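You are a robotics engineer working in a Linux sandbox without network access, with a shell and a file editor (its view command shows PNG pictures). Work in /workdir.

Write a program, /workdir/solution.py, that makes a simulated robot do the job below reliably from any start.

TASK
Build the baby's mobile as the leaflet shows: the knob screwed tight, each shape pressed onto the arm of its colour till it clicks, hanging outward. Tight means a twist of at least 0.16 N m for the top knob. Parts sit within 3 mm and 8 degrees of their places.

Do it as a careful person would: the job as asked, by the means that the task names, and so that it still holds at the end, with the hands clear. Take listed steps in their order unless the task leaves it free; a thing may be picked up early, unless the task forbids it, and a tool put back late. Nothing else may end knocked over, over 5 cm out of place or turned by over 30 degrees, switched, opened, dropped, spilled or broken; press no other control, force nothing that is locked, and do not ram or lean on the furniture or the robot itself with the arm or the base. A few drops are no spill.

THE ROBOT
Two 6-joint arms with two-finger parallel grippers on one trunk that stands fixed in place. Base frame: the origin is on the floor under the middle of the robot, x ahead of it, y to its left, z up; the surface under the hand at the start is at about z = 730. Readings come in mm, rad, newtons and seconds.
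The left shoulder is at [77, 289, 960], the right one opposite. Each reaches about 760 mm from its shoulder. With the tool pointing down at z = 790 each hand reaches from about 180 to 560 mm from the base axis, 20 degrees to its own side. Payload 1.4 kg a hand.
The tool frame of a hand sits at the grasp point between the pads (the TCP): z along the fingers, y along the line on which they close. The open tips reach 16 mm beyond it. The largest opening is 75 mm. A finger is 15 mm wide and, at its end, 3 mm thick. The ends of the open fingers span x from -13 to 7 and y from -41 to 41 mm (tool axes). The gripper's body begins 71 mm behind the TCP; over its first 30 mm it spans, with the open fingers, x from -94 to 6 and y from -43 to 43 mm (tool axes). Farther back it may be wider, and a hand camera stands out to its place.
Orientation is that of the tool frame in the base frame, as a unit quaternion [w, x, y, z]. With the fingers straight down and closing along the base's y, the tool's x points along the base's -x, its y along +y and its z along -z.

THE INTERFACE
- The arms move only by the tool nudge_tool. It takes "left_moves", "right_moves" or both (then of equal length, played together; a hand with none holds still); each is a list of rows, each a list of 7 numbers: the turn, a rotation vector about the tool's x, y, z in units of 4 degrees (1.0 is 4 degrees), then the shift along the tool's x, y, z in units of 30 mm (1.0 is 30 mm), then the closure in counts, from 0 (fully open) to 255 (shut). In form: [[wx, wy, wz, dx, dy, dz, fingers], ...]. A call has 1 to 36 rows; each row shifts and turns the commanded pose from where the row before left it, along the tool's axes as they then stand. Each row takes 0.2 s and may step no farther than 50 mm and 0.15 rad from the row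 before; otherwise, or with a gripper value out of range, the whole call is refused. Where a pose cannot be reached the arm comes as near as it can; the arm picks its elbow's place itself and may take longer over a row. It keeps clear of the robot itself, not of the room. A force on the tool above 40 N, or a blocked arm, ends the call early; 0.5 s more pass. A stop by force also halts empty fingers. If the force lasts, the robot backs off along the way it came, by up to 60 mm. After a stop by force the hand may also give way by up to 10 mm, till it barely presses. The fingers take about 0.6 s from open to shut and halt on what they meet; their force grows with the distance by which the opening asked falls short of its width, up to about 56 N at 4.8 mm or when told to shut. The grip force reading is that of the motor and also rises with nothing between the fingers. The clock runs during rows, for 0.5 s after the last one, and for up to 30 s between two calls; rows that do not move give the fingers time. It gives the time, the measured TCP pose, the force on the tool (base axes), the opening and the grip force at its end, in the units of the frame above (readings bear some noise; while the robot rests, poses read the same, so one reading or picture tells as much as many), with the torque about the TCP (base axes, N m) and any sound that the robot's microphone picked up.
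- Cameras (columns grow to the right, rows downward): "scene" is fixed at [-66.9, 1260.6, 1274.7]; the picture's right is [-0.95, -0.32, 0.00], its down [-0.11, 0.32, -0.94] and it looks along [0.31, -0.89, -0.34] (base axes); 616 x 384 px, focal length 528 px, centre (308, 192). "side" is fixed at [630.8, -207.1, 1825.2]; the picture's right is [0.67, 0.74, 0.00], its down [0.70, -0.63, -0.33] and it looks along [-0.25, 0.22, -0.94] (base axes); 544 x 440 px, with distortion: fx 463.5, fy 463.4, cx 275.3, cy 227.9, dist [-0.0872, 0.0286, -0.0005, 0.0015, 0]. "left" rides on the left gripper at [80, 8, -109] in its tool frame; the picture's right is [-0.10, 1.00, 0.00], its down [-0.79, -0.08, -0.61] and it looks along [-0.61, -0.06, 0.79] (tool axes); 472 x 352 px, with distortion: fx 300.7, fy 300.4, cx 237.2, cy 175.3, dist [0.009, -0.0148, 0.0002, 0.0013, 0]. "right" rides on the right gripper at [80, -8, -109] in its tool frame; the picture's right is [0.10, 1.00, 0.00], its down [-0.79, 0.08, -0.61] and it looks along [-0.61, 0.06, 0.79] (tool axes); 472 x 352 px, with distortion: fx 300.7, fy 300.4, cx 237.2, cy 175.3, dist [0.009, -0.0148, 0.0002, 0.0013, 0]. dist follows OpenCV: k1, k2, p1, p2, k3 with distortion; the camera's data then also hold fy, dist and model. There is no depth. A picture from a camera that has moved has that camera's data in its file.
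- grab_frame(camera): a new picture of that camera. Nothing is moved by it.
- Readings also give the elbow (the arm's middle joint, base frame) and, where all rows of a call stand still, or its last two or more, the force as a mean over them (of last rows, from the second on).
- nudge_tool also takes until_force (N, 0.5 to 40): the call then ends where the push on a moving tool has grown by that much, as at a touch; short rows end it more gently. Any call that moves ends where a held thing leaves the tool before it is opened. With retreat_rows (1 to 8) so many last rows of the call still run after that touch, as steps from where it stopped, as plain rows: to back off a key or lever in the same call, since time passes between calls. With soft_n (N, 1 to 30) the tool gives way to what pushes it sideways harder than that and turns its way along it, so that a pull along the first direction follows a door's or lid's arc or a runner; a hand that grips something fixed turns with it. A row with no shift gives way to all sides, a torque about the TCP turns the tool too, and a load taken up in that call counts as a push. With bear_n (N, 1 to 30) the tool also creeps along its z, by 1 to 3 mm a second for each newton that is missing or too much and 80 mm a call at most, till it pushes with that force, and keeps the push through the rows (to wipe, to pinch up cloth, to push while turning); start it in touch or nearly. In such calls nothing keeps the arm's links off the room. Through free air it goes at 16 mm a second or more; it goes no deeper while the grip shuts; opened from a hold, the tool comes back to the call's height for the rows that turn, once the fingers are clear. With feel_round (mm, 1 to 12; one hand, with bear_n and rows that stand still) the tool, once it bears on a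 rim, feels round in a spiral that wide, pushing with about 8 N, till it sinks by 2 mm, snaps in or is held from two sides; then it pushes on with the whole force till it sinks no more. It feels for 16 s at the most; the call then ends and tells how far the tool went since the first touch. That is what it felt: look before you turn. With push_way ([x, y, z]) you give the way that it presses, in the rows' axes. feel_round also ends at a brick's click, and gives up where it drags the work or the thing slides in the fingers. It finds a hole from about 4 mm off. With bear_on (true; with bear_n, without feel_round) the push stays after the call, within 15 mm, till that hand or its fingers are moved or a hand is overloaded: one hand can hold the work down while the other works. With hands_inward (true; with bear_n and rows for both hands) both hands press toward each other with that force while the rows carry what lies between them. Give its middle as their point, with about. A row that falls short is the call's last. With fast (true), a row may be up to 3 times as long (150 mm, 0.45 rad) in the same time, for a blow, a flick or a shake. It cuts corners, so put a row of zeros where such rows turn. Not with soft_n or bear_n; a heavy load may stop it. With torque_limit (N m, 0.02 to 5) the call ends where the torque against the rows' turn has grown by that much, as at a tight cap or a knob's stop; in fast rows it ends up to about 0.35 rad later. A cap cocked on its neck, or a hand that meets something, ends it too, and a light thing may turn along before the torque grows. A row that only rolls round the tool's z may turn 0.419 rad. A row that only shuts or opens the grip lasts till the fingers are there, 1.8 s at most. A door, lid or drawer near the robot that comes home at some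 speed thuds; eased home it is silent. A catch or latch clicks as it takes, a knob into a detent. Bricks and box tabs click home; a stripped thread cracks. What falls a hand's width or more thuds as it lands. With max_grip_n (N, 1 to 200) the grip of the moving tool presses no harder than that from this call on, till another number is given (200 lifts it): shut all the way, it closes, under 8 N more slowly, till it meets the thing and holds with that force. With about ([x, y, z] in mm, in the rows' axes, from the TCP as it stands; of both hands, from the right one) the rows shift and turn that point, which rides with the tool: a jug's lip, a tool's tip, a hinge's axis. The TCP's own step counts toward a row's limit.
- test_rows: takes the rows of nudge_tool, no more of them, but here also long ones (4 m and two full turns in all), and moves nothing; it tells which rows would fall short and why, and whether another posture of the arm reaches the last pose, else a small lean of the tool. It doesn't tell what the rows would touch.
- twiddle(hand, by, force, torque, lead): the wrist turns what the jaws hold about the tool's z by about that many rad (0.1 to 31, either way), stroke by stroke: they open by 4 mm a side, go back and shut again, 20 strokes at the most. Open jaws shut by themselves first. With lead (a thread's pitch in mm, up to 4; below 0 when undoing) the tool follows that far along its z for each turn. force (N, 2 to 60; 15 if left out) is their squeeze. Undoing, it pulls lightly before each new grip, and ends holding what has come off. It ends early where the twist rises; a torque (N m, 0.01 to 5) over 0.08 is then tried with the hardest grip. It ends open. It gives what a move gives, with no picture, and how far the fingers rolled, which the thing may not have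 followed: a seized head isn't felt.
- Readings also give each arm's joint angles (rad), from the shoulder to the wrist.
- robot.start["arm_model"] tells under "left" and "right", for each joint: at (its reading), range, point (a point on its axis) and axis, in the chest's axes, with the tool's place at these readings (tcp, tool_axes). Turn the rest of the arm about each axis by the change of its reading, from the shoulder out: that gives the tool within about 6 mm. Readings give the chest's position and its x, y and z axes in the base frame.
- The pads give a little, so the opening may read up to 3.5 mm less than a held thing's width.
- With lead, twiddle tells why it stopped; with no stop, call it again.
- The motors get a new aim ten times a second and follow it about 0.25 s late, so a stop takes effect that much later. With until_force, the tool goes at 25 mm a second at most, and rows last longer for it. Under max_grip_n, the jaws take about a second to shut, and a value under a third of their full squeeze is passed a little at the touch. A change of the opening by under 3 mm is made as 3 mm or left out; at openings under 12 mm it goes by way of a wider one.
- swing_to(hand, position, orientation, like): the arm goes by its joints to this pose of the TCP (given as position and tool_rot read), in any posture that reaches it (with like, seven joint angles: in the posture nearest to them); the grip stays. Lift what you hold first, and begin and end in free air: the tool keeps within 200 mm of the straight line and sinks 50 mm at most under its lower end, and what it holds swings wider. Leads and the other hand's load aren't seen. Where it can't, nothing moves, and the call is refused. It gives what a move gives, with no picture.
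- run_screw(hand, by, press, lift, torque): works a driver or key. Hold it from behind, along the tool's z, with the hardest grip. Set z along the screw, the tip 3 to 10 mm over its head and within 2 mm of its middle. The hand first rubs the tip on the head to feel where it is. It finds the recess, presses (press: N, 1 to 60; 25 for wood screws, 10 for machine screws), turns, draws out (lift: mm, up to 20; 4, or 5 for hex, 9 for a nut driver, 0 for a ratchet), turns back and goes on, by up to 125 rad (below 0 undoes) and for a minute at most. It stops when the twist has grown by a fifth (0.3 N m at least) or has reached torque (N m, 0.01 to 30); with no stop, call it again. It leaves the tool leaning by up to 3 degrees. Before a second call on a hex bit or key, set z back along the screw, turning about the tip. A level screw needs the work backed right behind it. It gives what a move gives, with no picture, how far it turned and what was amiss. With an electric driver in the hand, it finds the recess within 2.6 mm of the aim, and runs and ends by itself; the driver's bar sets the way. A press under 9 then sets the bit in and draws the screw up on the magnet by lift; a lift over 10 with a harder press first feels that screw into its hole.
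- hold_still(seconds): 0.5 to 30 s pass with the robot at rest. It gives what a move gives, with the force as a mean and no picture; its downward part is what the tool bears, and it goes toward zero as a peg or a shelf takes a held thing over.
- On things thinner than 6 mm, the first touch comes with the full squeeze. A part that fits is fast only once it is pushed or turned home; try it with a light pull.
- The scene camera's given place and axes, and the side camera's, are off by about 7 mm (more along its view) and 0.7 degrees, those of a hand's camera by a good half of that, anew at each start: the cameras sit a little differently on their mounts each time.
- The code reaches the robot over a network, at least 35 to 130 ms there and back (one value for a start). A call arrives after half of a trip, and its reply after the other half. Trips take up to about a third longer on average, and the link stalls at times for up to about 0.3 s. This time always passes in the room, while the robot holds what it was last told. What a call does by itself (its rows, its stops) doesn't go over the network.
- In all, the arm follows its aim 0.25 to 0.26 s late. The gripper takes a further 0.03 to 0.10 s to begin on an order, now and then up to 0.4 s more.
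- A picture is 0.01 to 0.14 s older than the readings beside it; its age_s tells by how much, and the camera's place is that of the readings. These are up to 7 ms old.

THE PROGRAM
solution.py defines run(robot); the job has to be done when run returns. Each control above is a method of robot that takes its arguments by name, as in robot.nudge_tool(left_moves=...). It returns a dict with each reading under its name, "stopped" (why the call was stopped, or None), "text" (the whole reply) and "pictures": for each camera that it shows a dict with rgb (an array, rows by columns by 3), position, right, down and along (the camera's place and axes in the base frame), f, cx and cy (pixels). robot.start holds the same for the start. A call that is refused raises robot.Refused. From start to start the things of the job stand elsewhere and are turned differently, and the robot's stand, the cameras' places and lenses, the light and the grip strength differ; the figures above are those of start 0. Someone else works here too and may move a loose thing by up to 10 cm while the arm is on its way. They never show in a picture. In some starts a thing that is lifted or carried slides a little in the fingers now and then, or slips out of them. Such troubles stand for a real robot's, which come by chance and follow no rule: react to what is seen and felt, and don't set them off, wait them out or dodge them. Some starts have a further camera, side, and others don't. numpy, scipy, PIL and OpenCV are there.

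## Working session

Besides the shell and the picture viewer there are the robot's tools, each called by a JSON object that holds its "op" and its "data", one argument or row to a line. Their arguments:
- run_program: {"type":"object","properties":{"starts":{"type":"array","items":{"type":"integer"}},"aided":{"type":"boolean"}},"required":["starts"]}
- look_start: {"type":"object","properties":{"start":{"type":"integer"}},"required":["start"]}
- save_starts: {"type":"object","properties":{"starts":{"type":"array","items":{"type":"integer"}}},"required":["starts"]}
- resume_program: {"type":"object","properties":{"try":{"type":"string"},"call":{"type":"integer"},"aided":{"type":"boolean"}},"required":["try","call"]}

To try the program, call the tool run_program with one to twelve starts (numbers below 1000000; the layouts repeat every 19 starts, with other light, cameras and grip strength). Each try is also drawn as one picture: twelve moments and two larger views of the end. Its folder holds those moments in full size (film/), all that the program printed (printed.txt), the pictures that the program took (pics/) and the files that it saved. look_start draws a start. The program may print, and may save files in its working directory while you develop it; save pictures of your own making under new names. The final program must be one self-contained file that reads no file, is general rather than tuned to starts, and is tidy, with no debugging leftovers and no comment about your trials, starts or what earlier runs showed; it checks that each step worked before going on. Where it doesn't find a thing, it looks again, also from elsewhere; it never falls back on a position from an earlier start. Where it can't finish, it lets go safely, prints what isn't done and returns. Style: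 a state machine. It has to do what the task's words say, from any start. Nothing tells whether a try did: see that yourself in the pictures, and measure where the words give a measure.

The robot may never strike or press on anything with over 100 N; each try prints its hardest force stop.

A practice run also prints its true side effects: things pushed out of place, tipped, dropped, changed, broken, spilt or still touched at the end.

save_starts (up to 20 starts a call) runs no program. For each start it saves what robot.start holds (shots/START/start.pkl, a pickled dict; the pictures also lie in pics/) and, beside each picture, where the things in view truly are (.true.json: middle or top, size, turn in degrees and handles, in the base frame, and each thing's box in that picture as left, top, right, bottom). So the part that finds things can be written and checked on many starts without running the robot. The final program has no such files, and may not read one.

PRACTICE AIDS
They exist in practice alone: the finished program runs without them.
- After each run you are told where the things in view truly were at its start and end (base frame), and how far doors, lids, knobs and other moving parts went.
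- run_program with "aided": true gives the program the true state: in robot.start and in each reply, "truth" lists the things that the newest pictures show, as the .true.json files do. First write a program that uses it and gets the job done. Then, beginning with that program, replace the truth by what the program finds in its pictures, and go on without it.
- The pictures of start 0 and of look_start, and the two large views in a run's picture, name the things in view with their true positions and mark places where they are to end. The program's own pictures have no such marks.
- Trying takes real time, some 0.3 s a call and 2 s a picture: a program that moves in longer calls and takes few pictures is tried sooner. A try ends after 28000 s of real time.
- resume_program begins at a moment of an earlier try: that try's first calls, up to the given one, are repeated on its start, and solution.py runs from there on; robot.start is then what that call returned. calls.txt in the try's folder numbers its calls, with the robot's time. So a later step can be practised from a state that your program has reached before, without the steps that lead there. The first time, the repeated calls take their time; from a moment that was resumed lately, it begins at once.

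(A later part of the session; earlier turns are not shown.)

```bash
cd /workdir; ls; wc -l src/*; cat mk.py
```

```text
crops.py
dev
ff
kin.py
lg
mk.py
mont.py
pics
plot.py
runs
shots
solution.py
src
src_043
start0
tr.py
v
   107 src/a_head.py
    78 src/b_kin.py
   234 src/c_mesh.py
   207 src/d_est.py
   551 src/e_vis.py
   545 src/f_plan.py
   263 src/g_move.py
    55 src/h_look.py
   644 src/i_job.py
  2684 total
#!/usr/bin/env python3
"""mk.py [-r RUN CALL]... [exp.py] : builds a development solution.py"""
import sys,glob,pickle,base64
a=sys.argv[1:];s=''.join(open(f).read().rstrip('\n')+'\n\n\n' for f in sorted(glob.glob('src/[a-z]_*.py')))+open('dev/wrap.py').read()
while a and a[0]=='-r':
    run=glob.glob(f'runs/{a[1]}')[0];c=pickle.load(open(run+'/cks.pkl','rb'));n=int(a[2]);n=max(k for k in c if k<=n);a=a[3:]
    s+=f'RESUME.append(({n},{base64.b64encode(c[n])!r}))\n';print('resume',run,n)
for f in a: s+=open(f).read()
open('solution.py','w').write(s);compile(s,'solution.py','exec')
```

```bash
cd /workdir; cat src/i_job.py
```

```text
# ---------------------------------------------------------------------------------------------------------------------
# The job

PATIENCE = 9  # how many setbacks are borne for one part
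THREAD_PITCH = 1.25
TIGHT = 0.33  # N m: the reading that proves the knob tight; about 0.1 of it is the wrist's own friction
EMPTY = 1.5  # fingers that are closer than this hold nothing
HOVER = 3.5  # how far over its guide a part is aligned
MAST_PLAY = 1.6  # degrees by which the mast can lean in its socket
TOP_OPENING = 52.0
SEARCH_SPOTS = [np.array([x, y, BOARD_Z]) for x in (250.0, 400.0, 550.0, 690.0) for y in range(-600, 601, 150)]


class State(Enum):
    SURVEY = auto()
    CHOOSE = auto()
    LOCATE = auto()
    PICK = auto()
    CARRY = auto()
    LAY = auto()
    SLIDE_ON = auto()
    START_THREAD = auto()
    HANG_ON = auto()
    PRESS = auto()
    RELEASE = auto()
    VERIFY = auto()
    TIGHTEN = auto()
    STROKE = auto()
    TURN = auto()
    INSPECT = auto()
    RECOVER = auto()
    FINISH = auto()


class Job:
    """The state machine. Each state is a method of the same name that gives the next one."""

    def __init__(self, robot):
        self.cell = Cell(robot)
        self.world, self.hands = self.cell.world, self.cell.hands
        self.state, self.part, self.plan, self.hand = State.SURVEY, None, None, self.hands["left"]
        self.sought, self.site, self.turn_left = None, None, 0.0
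        self.stroke_start, self.strokes, self.proofs = None, 0, 0
        self.engaged = self.tight = self.upright = self.inspected = False
        self.setbacks, self.shunned = Counter(), {name: [] for name in PARTS}

    def step(self):
        try:
            self.state = getattr(self, self.state.name.lower())()
        except (Setback, self.cell.robot.Refused) as trouble:
            print(f"{self.state.name.lower()} ({self.part}): {trouble}")
            self.setbacks[self.part] += 1
            self.state = State.RECOVER

    # -- Taking stock

    def survey(self):
        """Calibrates the cameras, and looks over the whole table."""
        world, hands = self.world, self.hands.values()
        for hand in hands:
            hand.travel(view_joints(world, hand.side, *OVERVIEW))
        for hand in hands:
            hand.open(22)
            sight = hand.sight()
            sight.calibrate_mount()
            sight.calibrate_colours()
            hand.open()
        sights = [hand.sight() for hand in hands]
        for sight in sights:
            sight.calibrate_mount()
        if not find_board(world, sights):
            raise Setback("no board in sight")
        for sight in sights:
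            sight.study()
            sight.note_clutter()
        for hand in hands:
            for view in VIEWS:
                hand.travel(view_joints(world, hand.side, *view))
                sights.append(hand.look())
                sights[-1].note_clutter()
            hand.travel(PARKED)
        find_leaflet(world, sights)
        return State.CHOOSE

    def choose(self):
        """Finds the next step from what the world holds."""
        world, quitting = self.world, max(self.setbacks.values(), default=0) > PATIENCE
        if self.holding():
            self.sought = "foot"
            return State.CARRY if quitting or self.part == "foot" or "foot" in world.sure else State.LOCATE
        if quitting:
            return State.FINISH
        if "board" not in world:
            return State.SURVEY
        for self.sought in PARTS:
            if not (world.built_in(self.sought) or self.sought in world.sure):
                self.part = self.sought
                return State.LOCATE
        if self.site is None:
            self.site = choose_site(world)
        if self.foot_astray():
            return self.choose_for_site()
        for self.part in ("mast", "disc", *ARMS, "knob"):
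            if not world.built_in(self.part):
                return self.take_up(self.planner().plan(self.goals(), world.pose("foot")[:3, 3]))
        shapes = [name for name in SHAPES if not world.built_in(name)]
        if not self.tight:
            return State.TIGHTEN
        if not (shapes or self.upright):
            self.turn_left = 0
            return State.TURN
        if shapes:
            self.part = shapes[0]
            self.turn_left, name, plan = plan_shapes(world, shapes, self.shunned) or (0, shapes[0], None)
            self.part = "knob" if self.turn_left else name
            return State.TURN if self.turn_left else self.take_up(plan)
        return State.FINISH if self.inspected else State.INSPECT

    def foot_astray(self):
        return self.world.loose("foot") and norm(self.world.pose("foot")[:3, 3] - self.site) > 20

    def choose_for_site(self):
        """Clears the foot's site, then brings the foot there."""
        world = self.world
        for self.part in PARTS[1:]:
            if crowding(world, self.part, self.site) > 0:
                later = goals_of(moved_foot(world, frame(self.site)), "mast") if self.part == "mast" else []
                rests = resting_places(world, self.part, self.site, MODELS[self.part].rests())
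                plan = self.planner().detour(rests, later) or self.planner().detour(rests, [])
                if plan or off_things(world, [self.part], self.site) < FOOT_RADIUS + 8:
                    return self.take_up(plan)
        self.part = "foot"
        return self.take_up(self.planner().plan(self.goals(), self.site))

    def planner(self, held_by=None):
        return Planner(self.world, self.part, held_by, self.shunned[self.part])

    def goals(self):
        if self.part == "foot":
            return [Place(frame(self.site) @ spin(UP, yaw)) for yaw in range(0, 360, 30)]
        return goals_of(self.world, self.part)

    def take_up(self, plan):
        self.plan = plan
        if plan is None:
            raise Setback("no grasp in reach")
        self.hand = self.hands[plan.side]
        return State.PICK

    def holding(self):
        return bool(self.world.children(self.hand.side))

    def view(self, spot, distances):
        """Looks down on a spot with the nearer hand, or else with the other. None if neither can."""
        empty = [hand for hand in self.hands.values() if not self.world.children(hand.side)]
        for hand in sorted(empty, key=lambda hand: norm(spot - SHOULDERS[hand.side])):
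            hand.open()
            if norm((spot - hand.other.pose[:3, 3])[:2]) < 260:
                hand.other.travel(PARKED, polite=True)
            lean = np.append(RANDOM.normal(0, 0.2, 2), 1)
            joints = hand.vantage(spot + 12 * UP, distances, lean, 55, through=self.world.mobile() if self.sought == "foot" else [self.sought])
            if joints is not None:
                hand.travel(joints, polite=True)
                sight = hand.look()
                sight.review()
                return sight
        return None

    def locate(self):
        """Takes close looks at the part till it is sure how it lies. If it isn't there, searches the whole table."""
        world, name = self.world, self.sought
        distances = (270, 380) if name in ARMS or name in ("mast", "foot") else (200, 340)
        if world.children(name):
            return self.locate_mobile()
        tried, spots = [], list(SEARCH_SPOTS)
        usual = world.hints[name][0] if world.hints[name] else world.pose("board")[:3, 3]
        while name not in world.sure:
            if name in world:
                sights = [self.view(world.middle(name), distances) for _ in range(3) if name in world and name not in world.sure]
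                if name in world and any(name in sight.matches for sight in sights if sight):
                    world.sure.add(name)
                elif name in world:
                    world.forget(name)
                continue
            hints = [hint for hint in world.hints[name] if sum(norm(hint - spot) < 60 for spot in tried) < 2]
            if hints and len(tried) < 8 + 2 * (len(SEARCH_SPOTS) - len(spots)):
                spot = max(hints, key=lambda hint: sum(norm(hint - other) < 45 for other in hints)
                           + min(0, off_edge(world, hint)) / 40)
            elif spots:
                spot = spots.pop(np.argmin([norm(spot - usual) for spot in spots]))
            else:
                self.setbacks[name] += PATIENCE // 2
                raise Setback("not found")
            tried.append(spot)
            self.view(spot, distances)
        return State.CHOOSE

    def locate_mobile(self):
        for _ in range(6):
            self.view(self.world.pose("foot")[:3, 3] + 90 * UP, (380, 480))
            if "foot" in self.world.sure:
                return State.CHOOSE
        raise Setback("the mobile doesn't show as it was built")

    # -- Picking, carrying and laying down

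    def pick(self):
        world, name, plan, hand = self.world, self.part, self.plan, self.hand
        planned, point = world.pose(name), carried(inverse(plan.grasp), plan.point)
        hand.open(plan.width + 2 * FINGER_PLAY)
        hand.travel(hand.reach(planned @ plan.grasp @ shift(z=-BACK_OFF)))
        seen = name in hand.look().matches
        if name not in world or norm(world.middle(name) - carried(planned, MODELS[name].middle)) > 9:
            world.sure.discard(name)
            raise Setback("it has been moved")
        self.shunned[name].append(plan)
        hand.line(self.grasp_pose() @ shift(z=-20))
        if not (name in hand.look().matches or seen) or name not in world:
            raise Setback("it doesn't show where the hand expects it")
        hand.settle(self.grasp_pose() @ shift(z=-20), point, 1.2, 3)
        tool = self.grasp_pose()
        hand.line(shift(z=1) @ tool, 8, free=False)
        for attempt in range(8):
            log('near grasp', hand.miss(tool, point))
            if norm(hand.miss(tool, point)) < 1.2 + 0.25 * attempt:
                break
            hand.shove(hand.miss(tool, point) * (0.5 if attempt else 0.9), point)
        log('at grasp', hand.miss(tool, point), hand.force)
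        if norm(hand.miss(tool, point)) > 5:
            raise Setback("the fingers don't get round it")
        hand.grip()
        log('gripped', hand.opening, plan.width)
        if not EMPTY < hand.opening < plan.width + 5:
            raise Setback(f"the fingers are {hand.opening:.0f} mm apart, not {plan.width:.0f}")
        self.engaged = self.cell.clicked = False
        world.attach(name, hand.side, spread(1.5, 1.5, 2, 2) if plan.firm else spread(2.5, 2.5, 7, 7))
        hand.line(shift(z=LIFT) @ hand.pose, 8, free=False)
        hand.learn(1.0)
        missed = hand.look().missed
        if hand.opening < EMPTY or (name in missed and missed[name].filled < 0.2):
            world.forget(name)
            raise Setback("it hasn't come up with the hand")
        log('lifted', hand.opening, between(inverse(plan.grasp), world.value[name]) * (1, 1, 1, 57, 57, 57))
        if name not in missed:
            self.shunned[name].pop()
        return State.CARRY

    def grasp_pose(self):
        return self.world.pose(self.part) @ self.plan.grasp

    def check_load(self):
        """Looks at the held part, which has to sit in the hand as planned if it is to be put on its seat."""
        if self.hand.opening < EMPTY:
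            raise Setback("it has slipped out")
        for _ in range(2):
            sight = self.hand.look()
            if self.plan.goal.seat is None or (self.part not in sight.missed and self.hand.opening > self.plan.width - 6.5):
                return sight
        self.give_up_grasp("it doesn't sit in the hand as it should")

    def give_up_grasp(self, why):
        """Marks the grasp as unfit, so that the part is laid down and taken in another way."""
        self.shunned[self.part].append(self.plan)
        self.plan = self.plan._replace(firm=False)
        raise Setback(why)

    def carry(self):
        """Plans anew for the part as it sits in the fingers, and takes it over its goal."""
        world, hand, goal = self.world, self.hand, self.plan.goal
        blocked = self.part == "mast" and self.foot_astray() if goal.seat else self.place_taken()
        goals = self.goals() if goal.seat or self.part == "foot" else [goal]
        site = world.pose("foot")[:3, 3] if world.children("foot") else self.site
        plan = self.planner(self.plan).plan([] if blocked or self.setbacks[self.part] > PATIENCE else goals, site)
        if plan is None:
            raise Setback("there is no place for it")
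        self.plan = plan
        hand.travel(hand.reach(self.over_goal(plan.goal.rise + 5)))
        self.check_load()
        if plan.goal.seat is None:
            return State.LAY
        self.check_seat()
        return State.HANG_ON if self.part in SHAPES else State.START_THREAD if self.part == "knob" else State.SLIDE_ON

    def place_taken(self):
        loose = [name for name in self.world.things() if self.world.loose(name)]
        return off_things(self.world, loose, carried(self.goal_pose(), MODELS[self.part].cloud)).min() < 3

    def goal_pose(self):
        seat = self.plan.goal.seat
        return self.world.pose(seat.parent) @ seat.pose if seat else self.plan.goal.pose

    def over_goal(self, height):
        """The tool's pose with which the part is this far over its goal."""
        goal = self.goal_pose()
        way = goal[:3, 2] if self.plan.goal.seat else UP
        return frame(height * way) @ goal @ inverse(self.world.value[self.part])

    def misfit(self):
        return between(self.goal_pose(), self.world.pose(self.part))

    def mouth(self):
        """The held part's origin in the tool frame."""
        return self.world.value[self.part][:3, 3]

    def let_go(self):
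        self.hand.open(self.hand.opening + 3 + 2 * FINGER_PLAY)

    def lay(self):
        world, name, hand = self.world, self.part, self.hand
        if self.place_taken():
            raise Setback("its place has been taken")
        hand.line(self.over_goal(6))
        hand.settle(self.over_goal(6), self.mouth(), 2, 2)
        if name == "foot":
            hand.droop = DROOP
        hand.line(self.over_goal(-0.7), 4, free=False)
        log('down', self.misfit(), hand.force)
        self.let_go()
        world.add(name, None, self.plan.goal.pose, spread(3, 3, 4, 4))
        if name == "foot":
            world.rest(name)
        hand.line(hand.pose @ shift(z=-BACK_OFF))
        hand.look().review()
        return State.CHOOSE

    # -- Putting parts on their seats

    def weakest(self):
        """The level direction in which the part's place over its seat is least sure, and the deviation in it."""
        turn = self.world.pose(self.part)[:2, :3]
        values, vectors = np.linalg.eigh(turn @ self.world.doubt(self.plan.goal.seat.parent, self.part)[:3, :3] @ turn.T)
        return np.append(vectors[:, 1], 0), np.sqrt(values[1])

    def watch(self, point, rise=0.7, distances=(230, 400), **options):
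        """Brings the other hand to where it sees a point from the side."""
< truncated lines 336-362 >
...(self.plan.goal.seat.parent, jolt ** 2 * spread(0, 0, 0.3, 0.7))
        sights = self.check_load(), self.hand.other.look()
        if any(sight.confirms() for sight in sights):
            self.world.sure.add("foot")
        self.check_seat()
        log('fit', self.misfit() * (1, 1, 1, 57, 57, 57), '%.2f' % self.weakest()[1], self.hand.force, 'mast', twist(self.world.pose('mast'))[:2], self.world.pose('mast')[:2, 2] * 57)

    def align(self, height, aside):
        """Holds the part over its seat, and corrects its place by both cameras."""
        hand = self.hand
        hand.line(frame(aside) @ self.over_goal(height), 6)
        for attempt in range(5):
            hand.settle(frame(aside) @ self.over_goal(height), self.mouth(), 0.6, 4)
            if attempt and self.weakest()[1] > 0.5:
                self.watch_seat()
            self.check_fit(0.2)
            miss = norm(hand.miss(frame(aside) @ self.over_goal(height), self.mouth())[:2])
            if max(miss - 0.2, self.weakest()[1]) < 0.5 + 0.1 * attempt and norm(self.misfit()[3:]) < 1.5 * DEGREE:
                return

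    def guide_on(self, depth, pecks):
        """Lowers the part by some depth onto the guide of its seat. While it lands on top of it, tries again."""
        hand, goal = self.hand, self.plan.goal
        self.watch_seat()
        hand.other.look()
        self.check_seat()
        hand.settle(self.over_goal(goal.rise - 5), self.mouth(), 1.2, 3)
        self.check_fit(0.2)
        for peck in range(pecks):
            self.align(goal.seat.entry + HOVER, RANDOM.normal(0, min(0.15 * peck, 0.7), 3) * (1, 1, 0))
            drop = self.misfit()[2] - goal.seat.entry + depth + 1.5
            hand.shove(-drop * UP, self.mouth())
            log('peck', peck, self.misfit() * (1, 1, 1, 57, 57, 57), hand.force)
            if not self.cell.clicked:
                self.check_fit(1)
            if self.cell.clicked or (self.misfit()[2] < goal.seat.entry - 0.55 * depth and norm(self.misfit()[:2]) < 3):
                self.engaged = True
                return
            hand.shove(drop * UP, self.mouth())
        self.give_up_grasp("it doesn't go onto its seat")

    def slide_on(self):
        """The mast is pushed down to the bottom of its socket; the disc and the arms slide home once they are guided."""
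        hand, entry = self.hand, self.plan.goal.seat.entry
        self.guide_on(6, 6)
        lowest = 0 if self.part == "mast" else max(0, entry - 14)
        hand.line(self.over_goal(lowest), 4, free=False)
        for newtons in (3, 5, 5, 8, 8, 8):
            log('slid', self.misfit() * (1, 1, 1, 57, 57, 57), hand.force)
            if self.misfit()[2] < lowest + 2:
                break
            hand.push(self.over_goal(max(lowest, self.misfit()[2] - 4)), -newtons * UP, self.mouth())
            self.check_fit(0.5)
        hand.push(self.over_goal(max(0, self.misfit()[2])), 0 * UP, self.mouth())
        return State.RELEASE

    def start_thread(self):
        """Lowers the knob onto its stud, and gives it a first stroke."""
        hand = self.hand
        self.guide_on(4.5, 14)
        hand.sweep(stroke_from(self.world, hand.side, self.goal_pose(), self.over_goal(0), 120, BACK_OFF), -3 * UP)
        hand.push(hand.pose, 0 * UP, self.mouth())
        return State.RELEASE

    def hang_on(self):
        """Lowers a shape's cap over its pin."""
        self.upright = self.inspected = False
        self.guide_on(6.5, 8)
        return State.PRESS

    def press(self):
        """Presses the cap ever harder till it clicks, and rocks it in case it binds.

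        The hand aims at where the pin gets as the mast yields in its socket, and leans toward the foot, lest it tip.
        """
        world, hand, seat = self.world, self.hand, self.plan.goal.seat
        mast, outward = world.value["mast"], (world.value[seat.parent] @ seat.pose)[:3, 0]
        way = world.pose("mast")[:3, :3] @ (-0.25 * outward) - UP
        rocks = [np.eye(4)] + [spin(axis, degrees) for axis in (LEFT, AHEAD) for degrees in (2.5, -2.5)]
        for newtons, rock in [(8, rocks[0]), (12, rocks[0]), *product((16, 22, 28), rocks)]:
            if self.cell.clicked or norm(hand.force) > 32:
                break
            world.reset("mast", leaning(mast, outward, MAST_PLAY + 0.06 * newtons), 4 * WOBBLE)
            tool = self.goal_pose() @ shift(z=2) @ rock @ inverse(world.value[self.part])
            hand.push(tool, newtons * way, self.mouth(), 5)
            log('press', newtons, self.cell.clicked, self.misfit() * (1, 1, 1, 57, 57, 57), hand.force @ self.goal_pose()[:3, :3], full('foot'), full('mast'))
        world.reset("mast", leaning(mast, outward, MAST_PLAY), 4 * WOBBLE)
        hand.push(self.over_goal(0 if self.cell.clicked else 2), -UP, self.mouth(), 8)
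        return State.RELEASE

    def release(self):
        """Lets go of a part on its seat. One that may have taken hold there is never lifted."""
        world, name, hand, seat = self.world, self.part, self.hand, self.plan.goal.seat
        height_doubt = 0.2 if self.cell.clicked else 2 + max(0, self.misfit()[2]) / 2
        self.let_go()
        world.rest("foot")
        world.add(name, seat.parent, seat.pose, spread(0.2, 1 if name == "knob" else height_doubt, 0.7, 2))
        world.loosen("mast", 4 * WOBBLE)
        hand.line(hand.pose @ shift(z=-BACK_OFF))
        return State.VERIFY

    def verify(self):
        """Checks that the part is on its seat. If it has stopped short of it, it counts as loose and is picked again."""
        world, name, hand, seat = self.world, self.part, self.hand, self.plan.goal.seat
        hand.look()
        hand.other.look()
        for _ in range(3):
            if not world.best_view[name] or world.doubt(seat.parent, name)[2, 2] > 0.7 ** 2:
                self.watch(world.pose(name)[:3, 3], 0.3, (200, 380), avoid=[UP], through=(name, seat.parent))
                hand.other.look()
        log('seated', self.misfit() * (1, 1, 1, 57, 57, 57), world.pose('mast')[:2, 2] * 57, world.doubt(seat.parent, name)[2, 2] ** 0.5)
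        if not world.best_view[name]:
            world.forget(name)
            raise Setback("it doesn't show on its seat")
        if not self.cell.clicked and self.misfit()[2] > (1.6 if name in SHAPES else 4):
            world.attach(name, None, PLAY)
            self.give_up_grasp("it hasn't gone home")
        return State.CHOOSE

    # -- Turning the knob and the mobile

    def come_over(self, name, height, azimuths, degrees, back_off):
        """Brings a hand over a point on the mobile's axis. Gives the tool's pose at the start of its best stroke."""
        world = self.world
        level = world.pose("foot") @ upright(world.value["mast"]) @ world.relative("mast", name) @ shift(z=height)
        side, start = plan_stroke(world, level, azimuths, degrees, back_off)
        if side is None:
            raise Setback("no hand reaches the top of the mobile")
        hand, planned = self.hands[side], world.pose(name) @ shift(z=height)
        self.hand = hand
        hand.open(TOP_OPENING)
        hand.travel(hand.reach(frame(planned[:3, 3] - level[:3, 3]) @ start @ shift(z=-back_off)))
        hand.look()
        moved = between(planned, world.pose(name) @ shift(z=height))
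        if "foot" not in world.sure or norm(moved[:3]) > 9 or abs(moved[5]) > 8 * DEGREE:
            raise Setback("the mobile isn't where it was")
        return turned(start, frame(turn=moved[5] * UP), carried(start, PAD))

    def take_top(self, centre, tool, width):
        """Brings the open fingers round the knob or the hubs, and grips. Gives the tool's pose with the mast upright."""
        world, hand = self.world, self.hand
        tool = frame(centre - carried(tool, PAD)) @ tool
        hand.line(tool, 8)
        hand.settle(tool, PAD, 1.3, 3)
        hand.grip()
        log('top grip', hand.opening, self.cell.reply[hand.side + '_finger_force'])
        if abs(hand.opening - width) > 4.5:
            raise Setback("the top of the mobile isn't between the fingers")
        return frame((world.pose("foot")[:3, 3] - centre) * (1, 1, 0)) @ tool

    def tighten(self):
        """Brings one hand over the knob, and the other to where it can watch."""
        world = self.world
        self.stroke_start, self.proofs = self.come_over("knob", 12, range(0, 360, 10), 200, BACK_OFF / 2), 0
        stroke = stroke_from(world, self.hand.side, world.pose("knob"), self.stroke_start, 200, BACK_OFF / 2)
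        postures = [self.hand.reach(tool) for tool in stroke[::6]]
        self.watch(world.middle("knob") - 20 * UP, 0.6, (320, 430), through=PARTS, others=postures)
        self.hand.other.look()
        return State.STROKE

    def stroke(self):
        """Turns the knob once. It is tight when it is down and has twice withstood the twist that is asked for.

        The foot slips on the felt only at a greater twist than that, the more so as the hand bears down on it.
        """
        world, hand = self.world, self.hand
        self.strokes += 1
        if self.strokes > 40:
            raise Setback("the knob doesn't get tight")
        tool = self.take_top(carried(world.pose("knob"), 12 * UP), self.stroke_start, 28)
        stroke = stroke_from(world, hand.side, world.pose("foot"), tool, 75 if self.proofs else 200, BACK_OFF / 2, 0.06)
        if len(stroke) < 6:
            raise Setback("the hand can't turn the knob from here")
        hand.sweep(stroke, (-7 if self.proofs else -2) * UP)
        strained = hand.torque[2] > TIGHT
        log('stroke', len(stroke), hand.force, hand.torque)
        if self.proofs:
            hand.push(stroke[-1], 0 * UP, PAD)
        hand.open(TOP_OPENING)
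        dragged = self.follow_stroke(STROKE_STEP * (len(stroke) - 1)) > 12
        self.proofs += (strained or dragged) and world.value["knob"][2, 3] < STACK_TOP + 1.5
        self.tight = self.proofs == 2
        if self.tight:
            hand.line(hand.pose @ shift(z=-BACK_OFF / 2))
            return State.CHOOSE
        hand.sweep([*stroke[::-3], stroke[0]], fast=True)
        return State.STROKE

    def follow_stroke(self, degrees):
        """Sees how far the knob has come down in a stroke. Gives the degrees by which the mobile has turned along."""
        world = self.world
        world.value["knob"] = shift(z=max(STACK_TOP, world.value["knob"][2, 3] - THREAD_PITCH * degrees / 360))
        world.loosen("knob", spread(0, 0.4, 0.2, 0))
        world.loosen("mast", WOBBLE)
        before, sights = yaw_of(world.pose("mast")), [hand.sight() for hand in (self.hand.other, self.hand)]
        if not any(sight.find_mobile(15) for sight in sights):
            raise Setback("the mobile's arms don't show")
        for sight in sights:
            sight.study()
        log('turned %.0f of %.0f' % ((before - yaw_of(world.pose("mast")) + 30) % 360 - 30, degrees), 'knob', world.value['knob'][:3, 3], 'foot', world.pose('foot')[:3, 3], world.pose('mast')[:2, 2] * 57, full('knob'))
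        return (before - yaw_of(world.pose("mast")) + 30) % 360 - 30

    def turn(self):
        """Takes the mobile by the flats of its upper hubs, sets its mast upright, and turns it on the felt.

        As it turns it slides easily, and is drawn back toward its site.
        """
        world, lowest, height = self.world, next(iter(ARMS)), 2 * ARM_HEIGHT + 4
        start = self.come_over(lowest, height, (90, 270), self.turn_left, BACK_OFF)
        hand = self.hand
        start = self.take_top(carried(world.pose(lowest), height * UP), start, 33)
        stroke = stroke_from(world, hand.side, world.pose("foot"), start, self.turn_left, BACK_OFF)
        if len(stroke) == 0:
            raise Setback("the hand can't turn the mobile from here")
        degrees = np.copysign(STROKE_STEP * (len(stroke) - 1), self.turn_left)
        pull = (self.site - world.pose("foot")[:3, 3]) * (1, 1, 0)
        pull *= min(1, abs(degrees) / 15 / (norm(pull) + 1e-6))
        stroke = [frame(pull * part) @ tool for part, tool in zip(np.linspace(0, 1, len(stroke)), stroke)]
        world.loosen("foot", spread(3, 0, 0, 4))
        world.value["foot"] = frame(pull) @ world.value["foot"] @ spin(UP, -degrees)
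        world.reset("mast", upright(world.value["mast"]), 4 * WOBBLE)
        hand.sweep(stroke)
        log('hub stroke', degrees, self.turn_left, hand.force, hand.torque, hand.miss(stroke[-1], PAD))
        hand.settle(stroke[-1], PAD, 1.0, 2)
        hand.open(TOP_OPENING)
        hand.line(hand.pose @ shift(z=-BACK_OFF))
        hand.look()
        log('after turn', world.pose('foot')[:3, 3], world.pose('mast')[:2, 2] * 57, full('foot'), full('mast'))
        self.turn_left -= degrees
        if abs(self.turn_left) > STROKE_STEP and degrees:
            return State.TURN
        world.sure.discard("foot")
        self.upright = True
        return State.CHOOSE

    # -- Ending

    def inspect(self):
        """Looks at the mobile from both sides: every shape has to hang on its pin."""
        world, seen = self.world, set()
        for name in SHAPES:
            if name not in seen:
                self.part = self.sought = name
                sights = [self.view(world.middle(name) + 30 * UP, (230, 380)) for _ in range(2)]
                seen.update(*(sight.matches for sight in sights if sight))
            if name not in seen:
                world.forget(name)
                raise Setback("it doesn't hang on its pin any more")
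        self.inspected = True
        return State.CHOOSE

    def recover(self):
        """Frees the hand, and gives up the belief in a load that isn't there."""
        world, hand = self.world, self.hand
        if self.setbacks[self.part] > PATIENCE + 5:
            return State.FINISH
        hand.play([], rest=2)
        if self.holding() and hand.opening < EMPTY:
            world.forget(self.part)
        if self.holding() and self.plan.goal.seat and (self.engaged or self.cell.clicked):
            return State.RELEASE
        if not self.holding() and hand.closure == 255:
            self.let_go()
        with suppress(Setback):
            hand.withdraw()
        if "board" in world:
            hand.look()
        world.sure.discard(self.part)
        return State.CHOOSE

    def finish(self):
        """Sets down what is still held, and takes the hands clear."""
        for hand in self.hands.values():
            with suppress(Setback, self.cell.robot.Refused):
                for name in self.world.children(hand.side):
                    hand.set_down()
                    self.world.forget(name)
                hand.open()
                hand.withdraw()
                hand.travel(PARKED, polite=True)
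        undone = [name for name in PARTS[1:] if not self.world.built_in(name)] + ["tightening the knob"] * (not self.tight)
        print("Not done: " + ", ".join(undone) if undone else "The mobile is built.")
        return None
```

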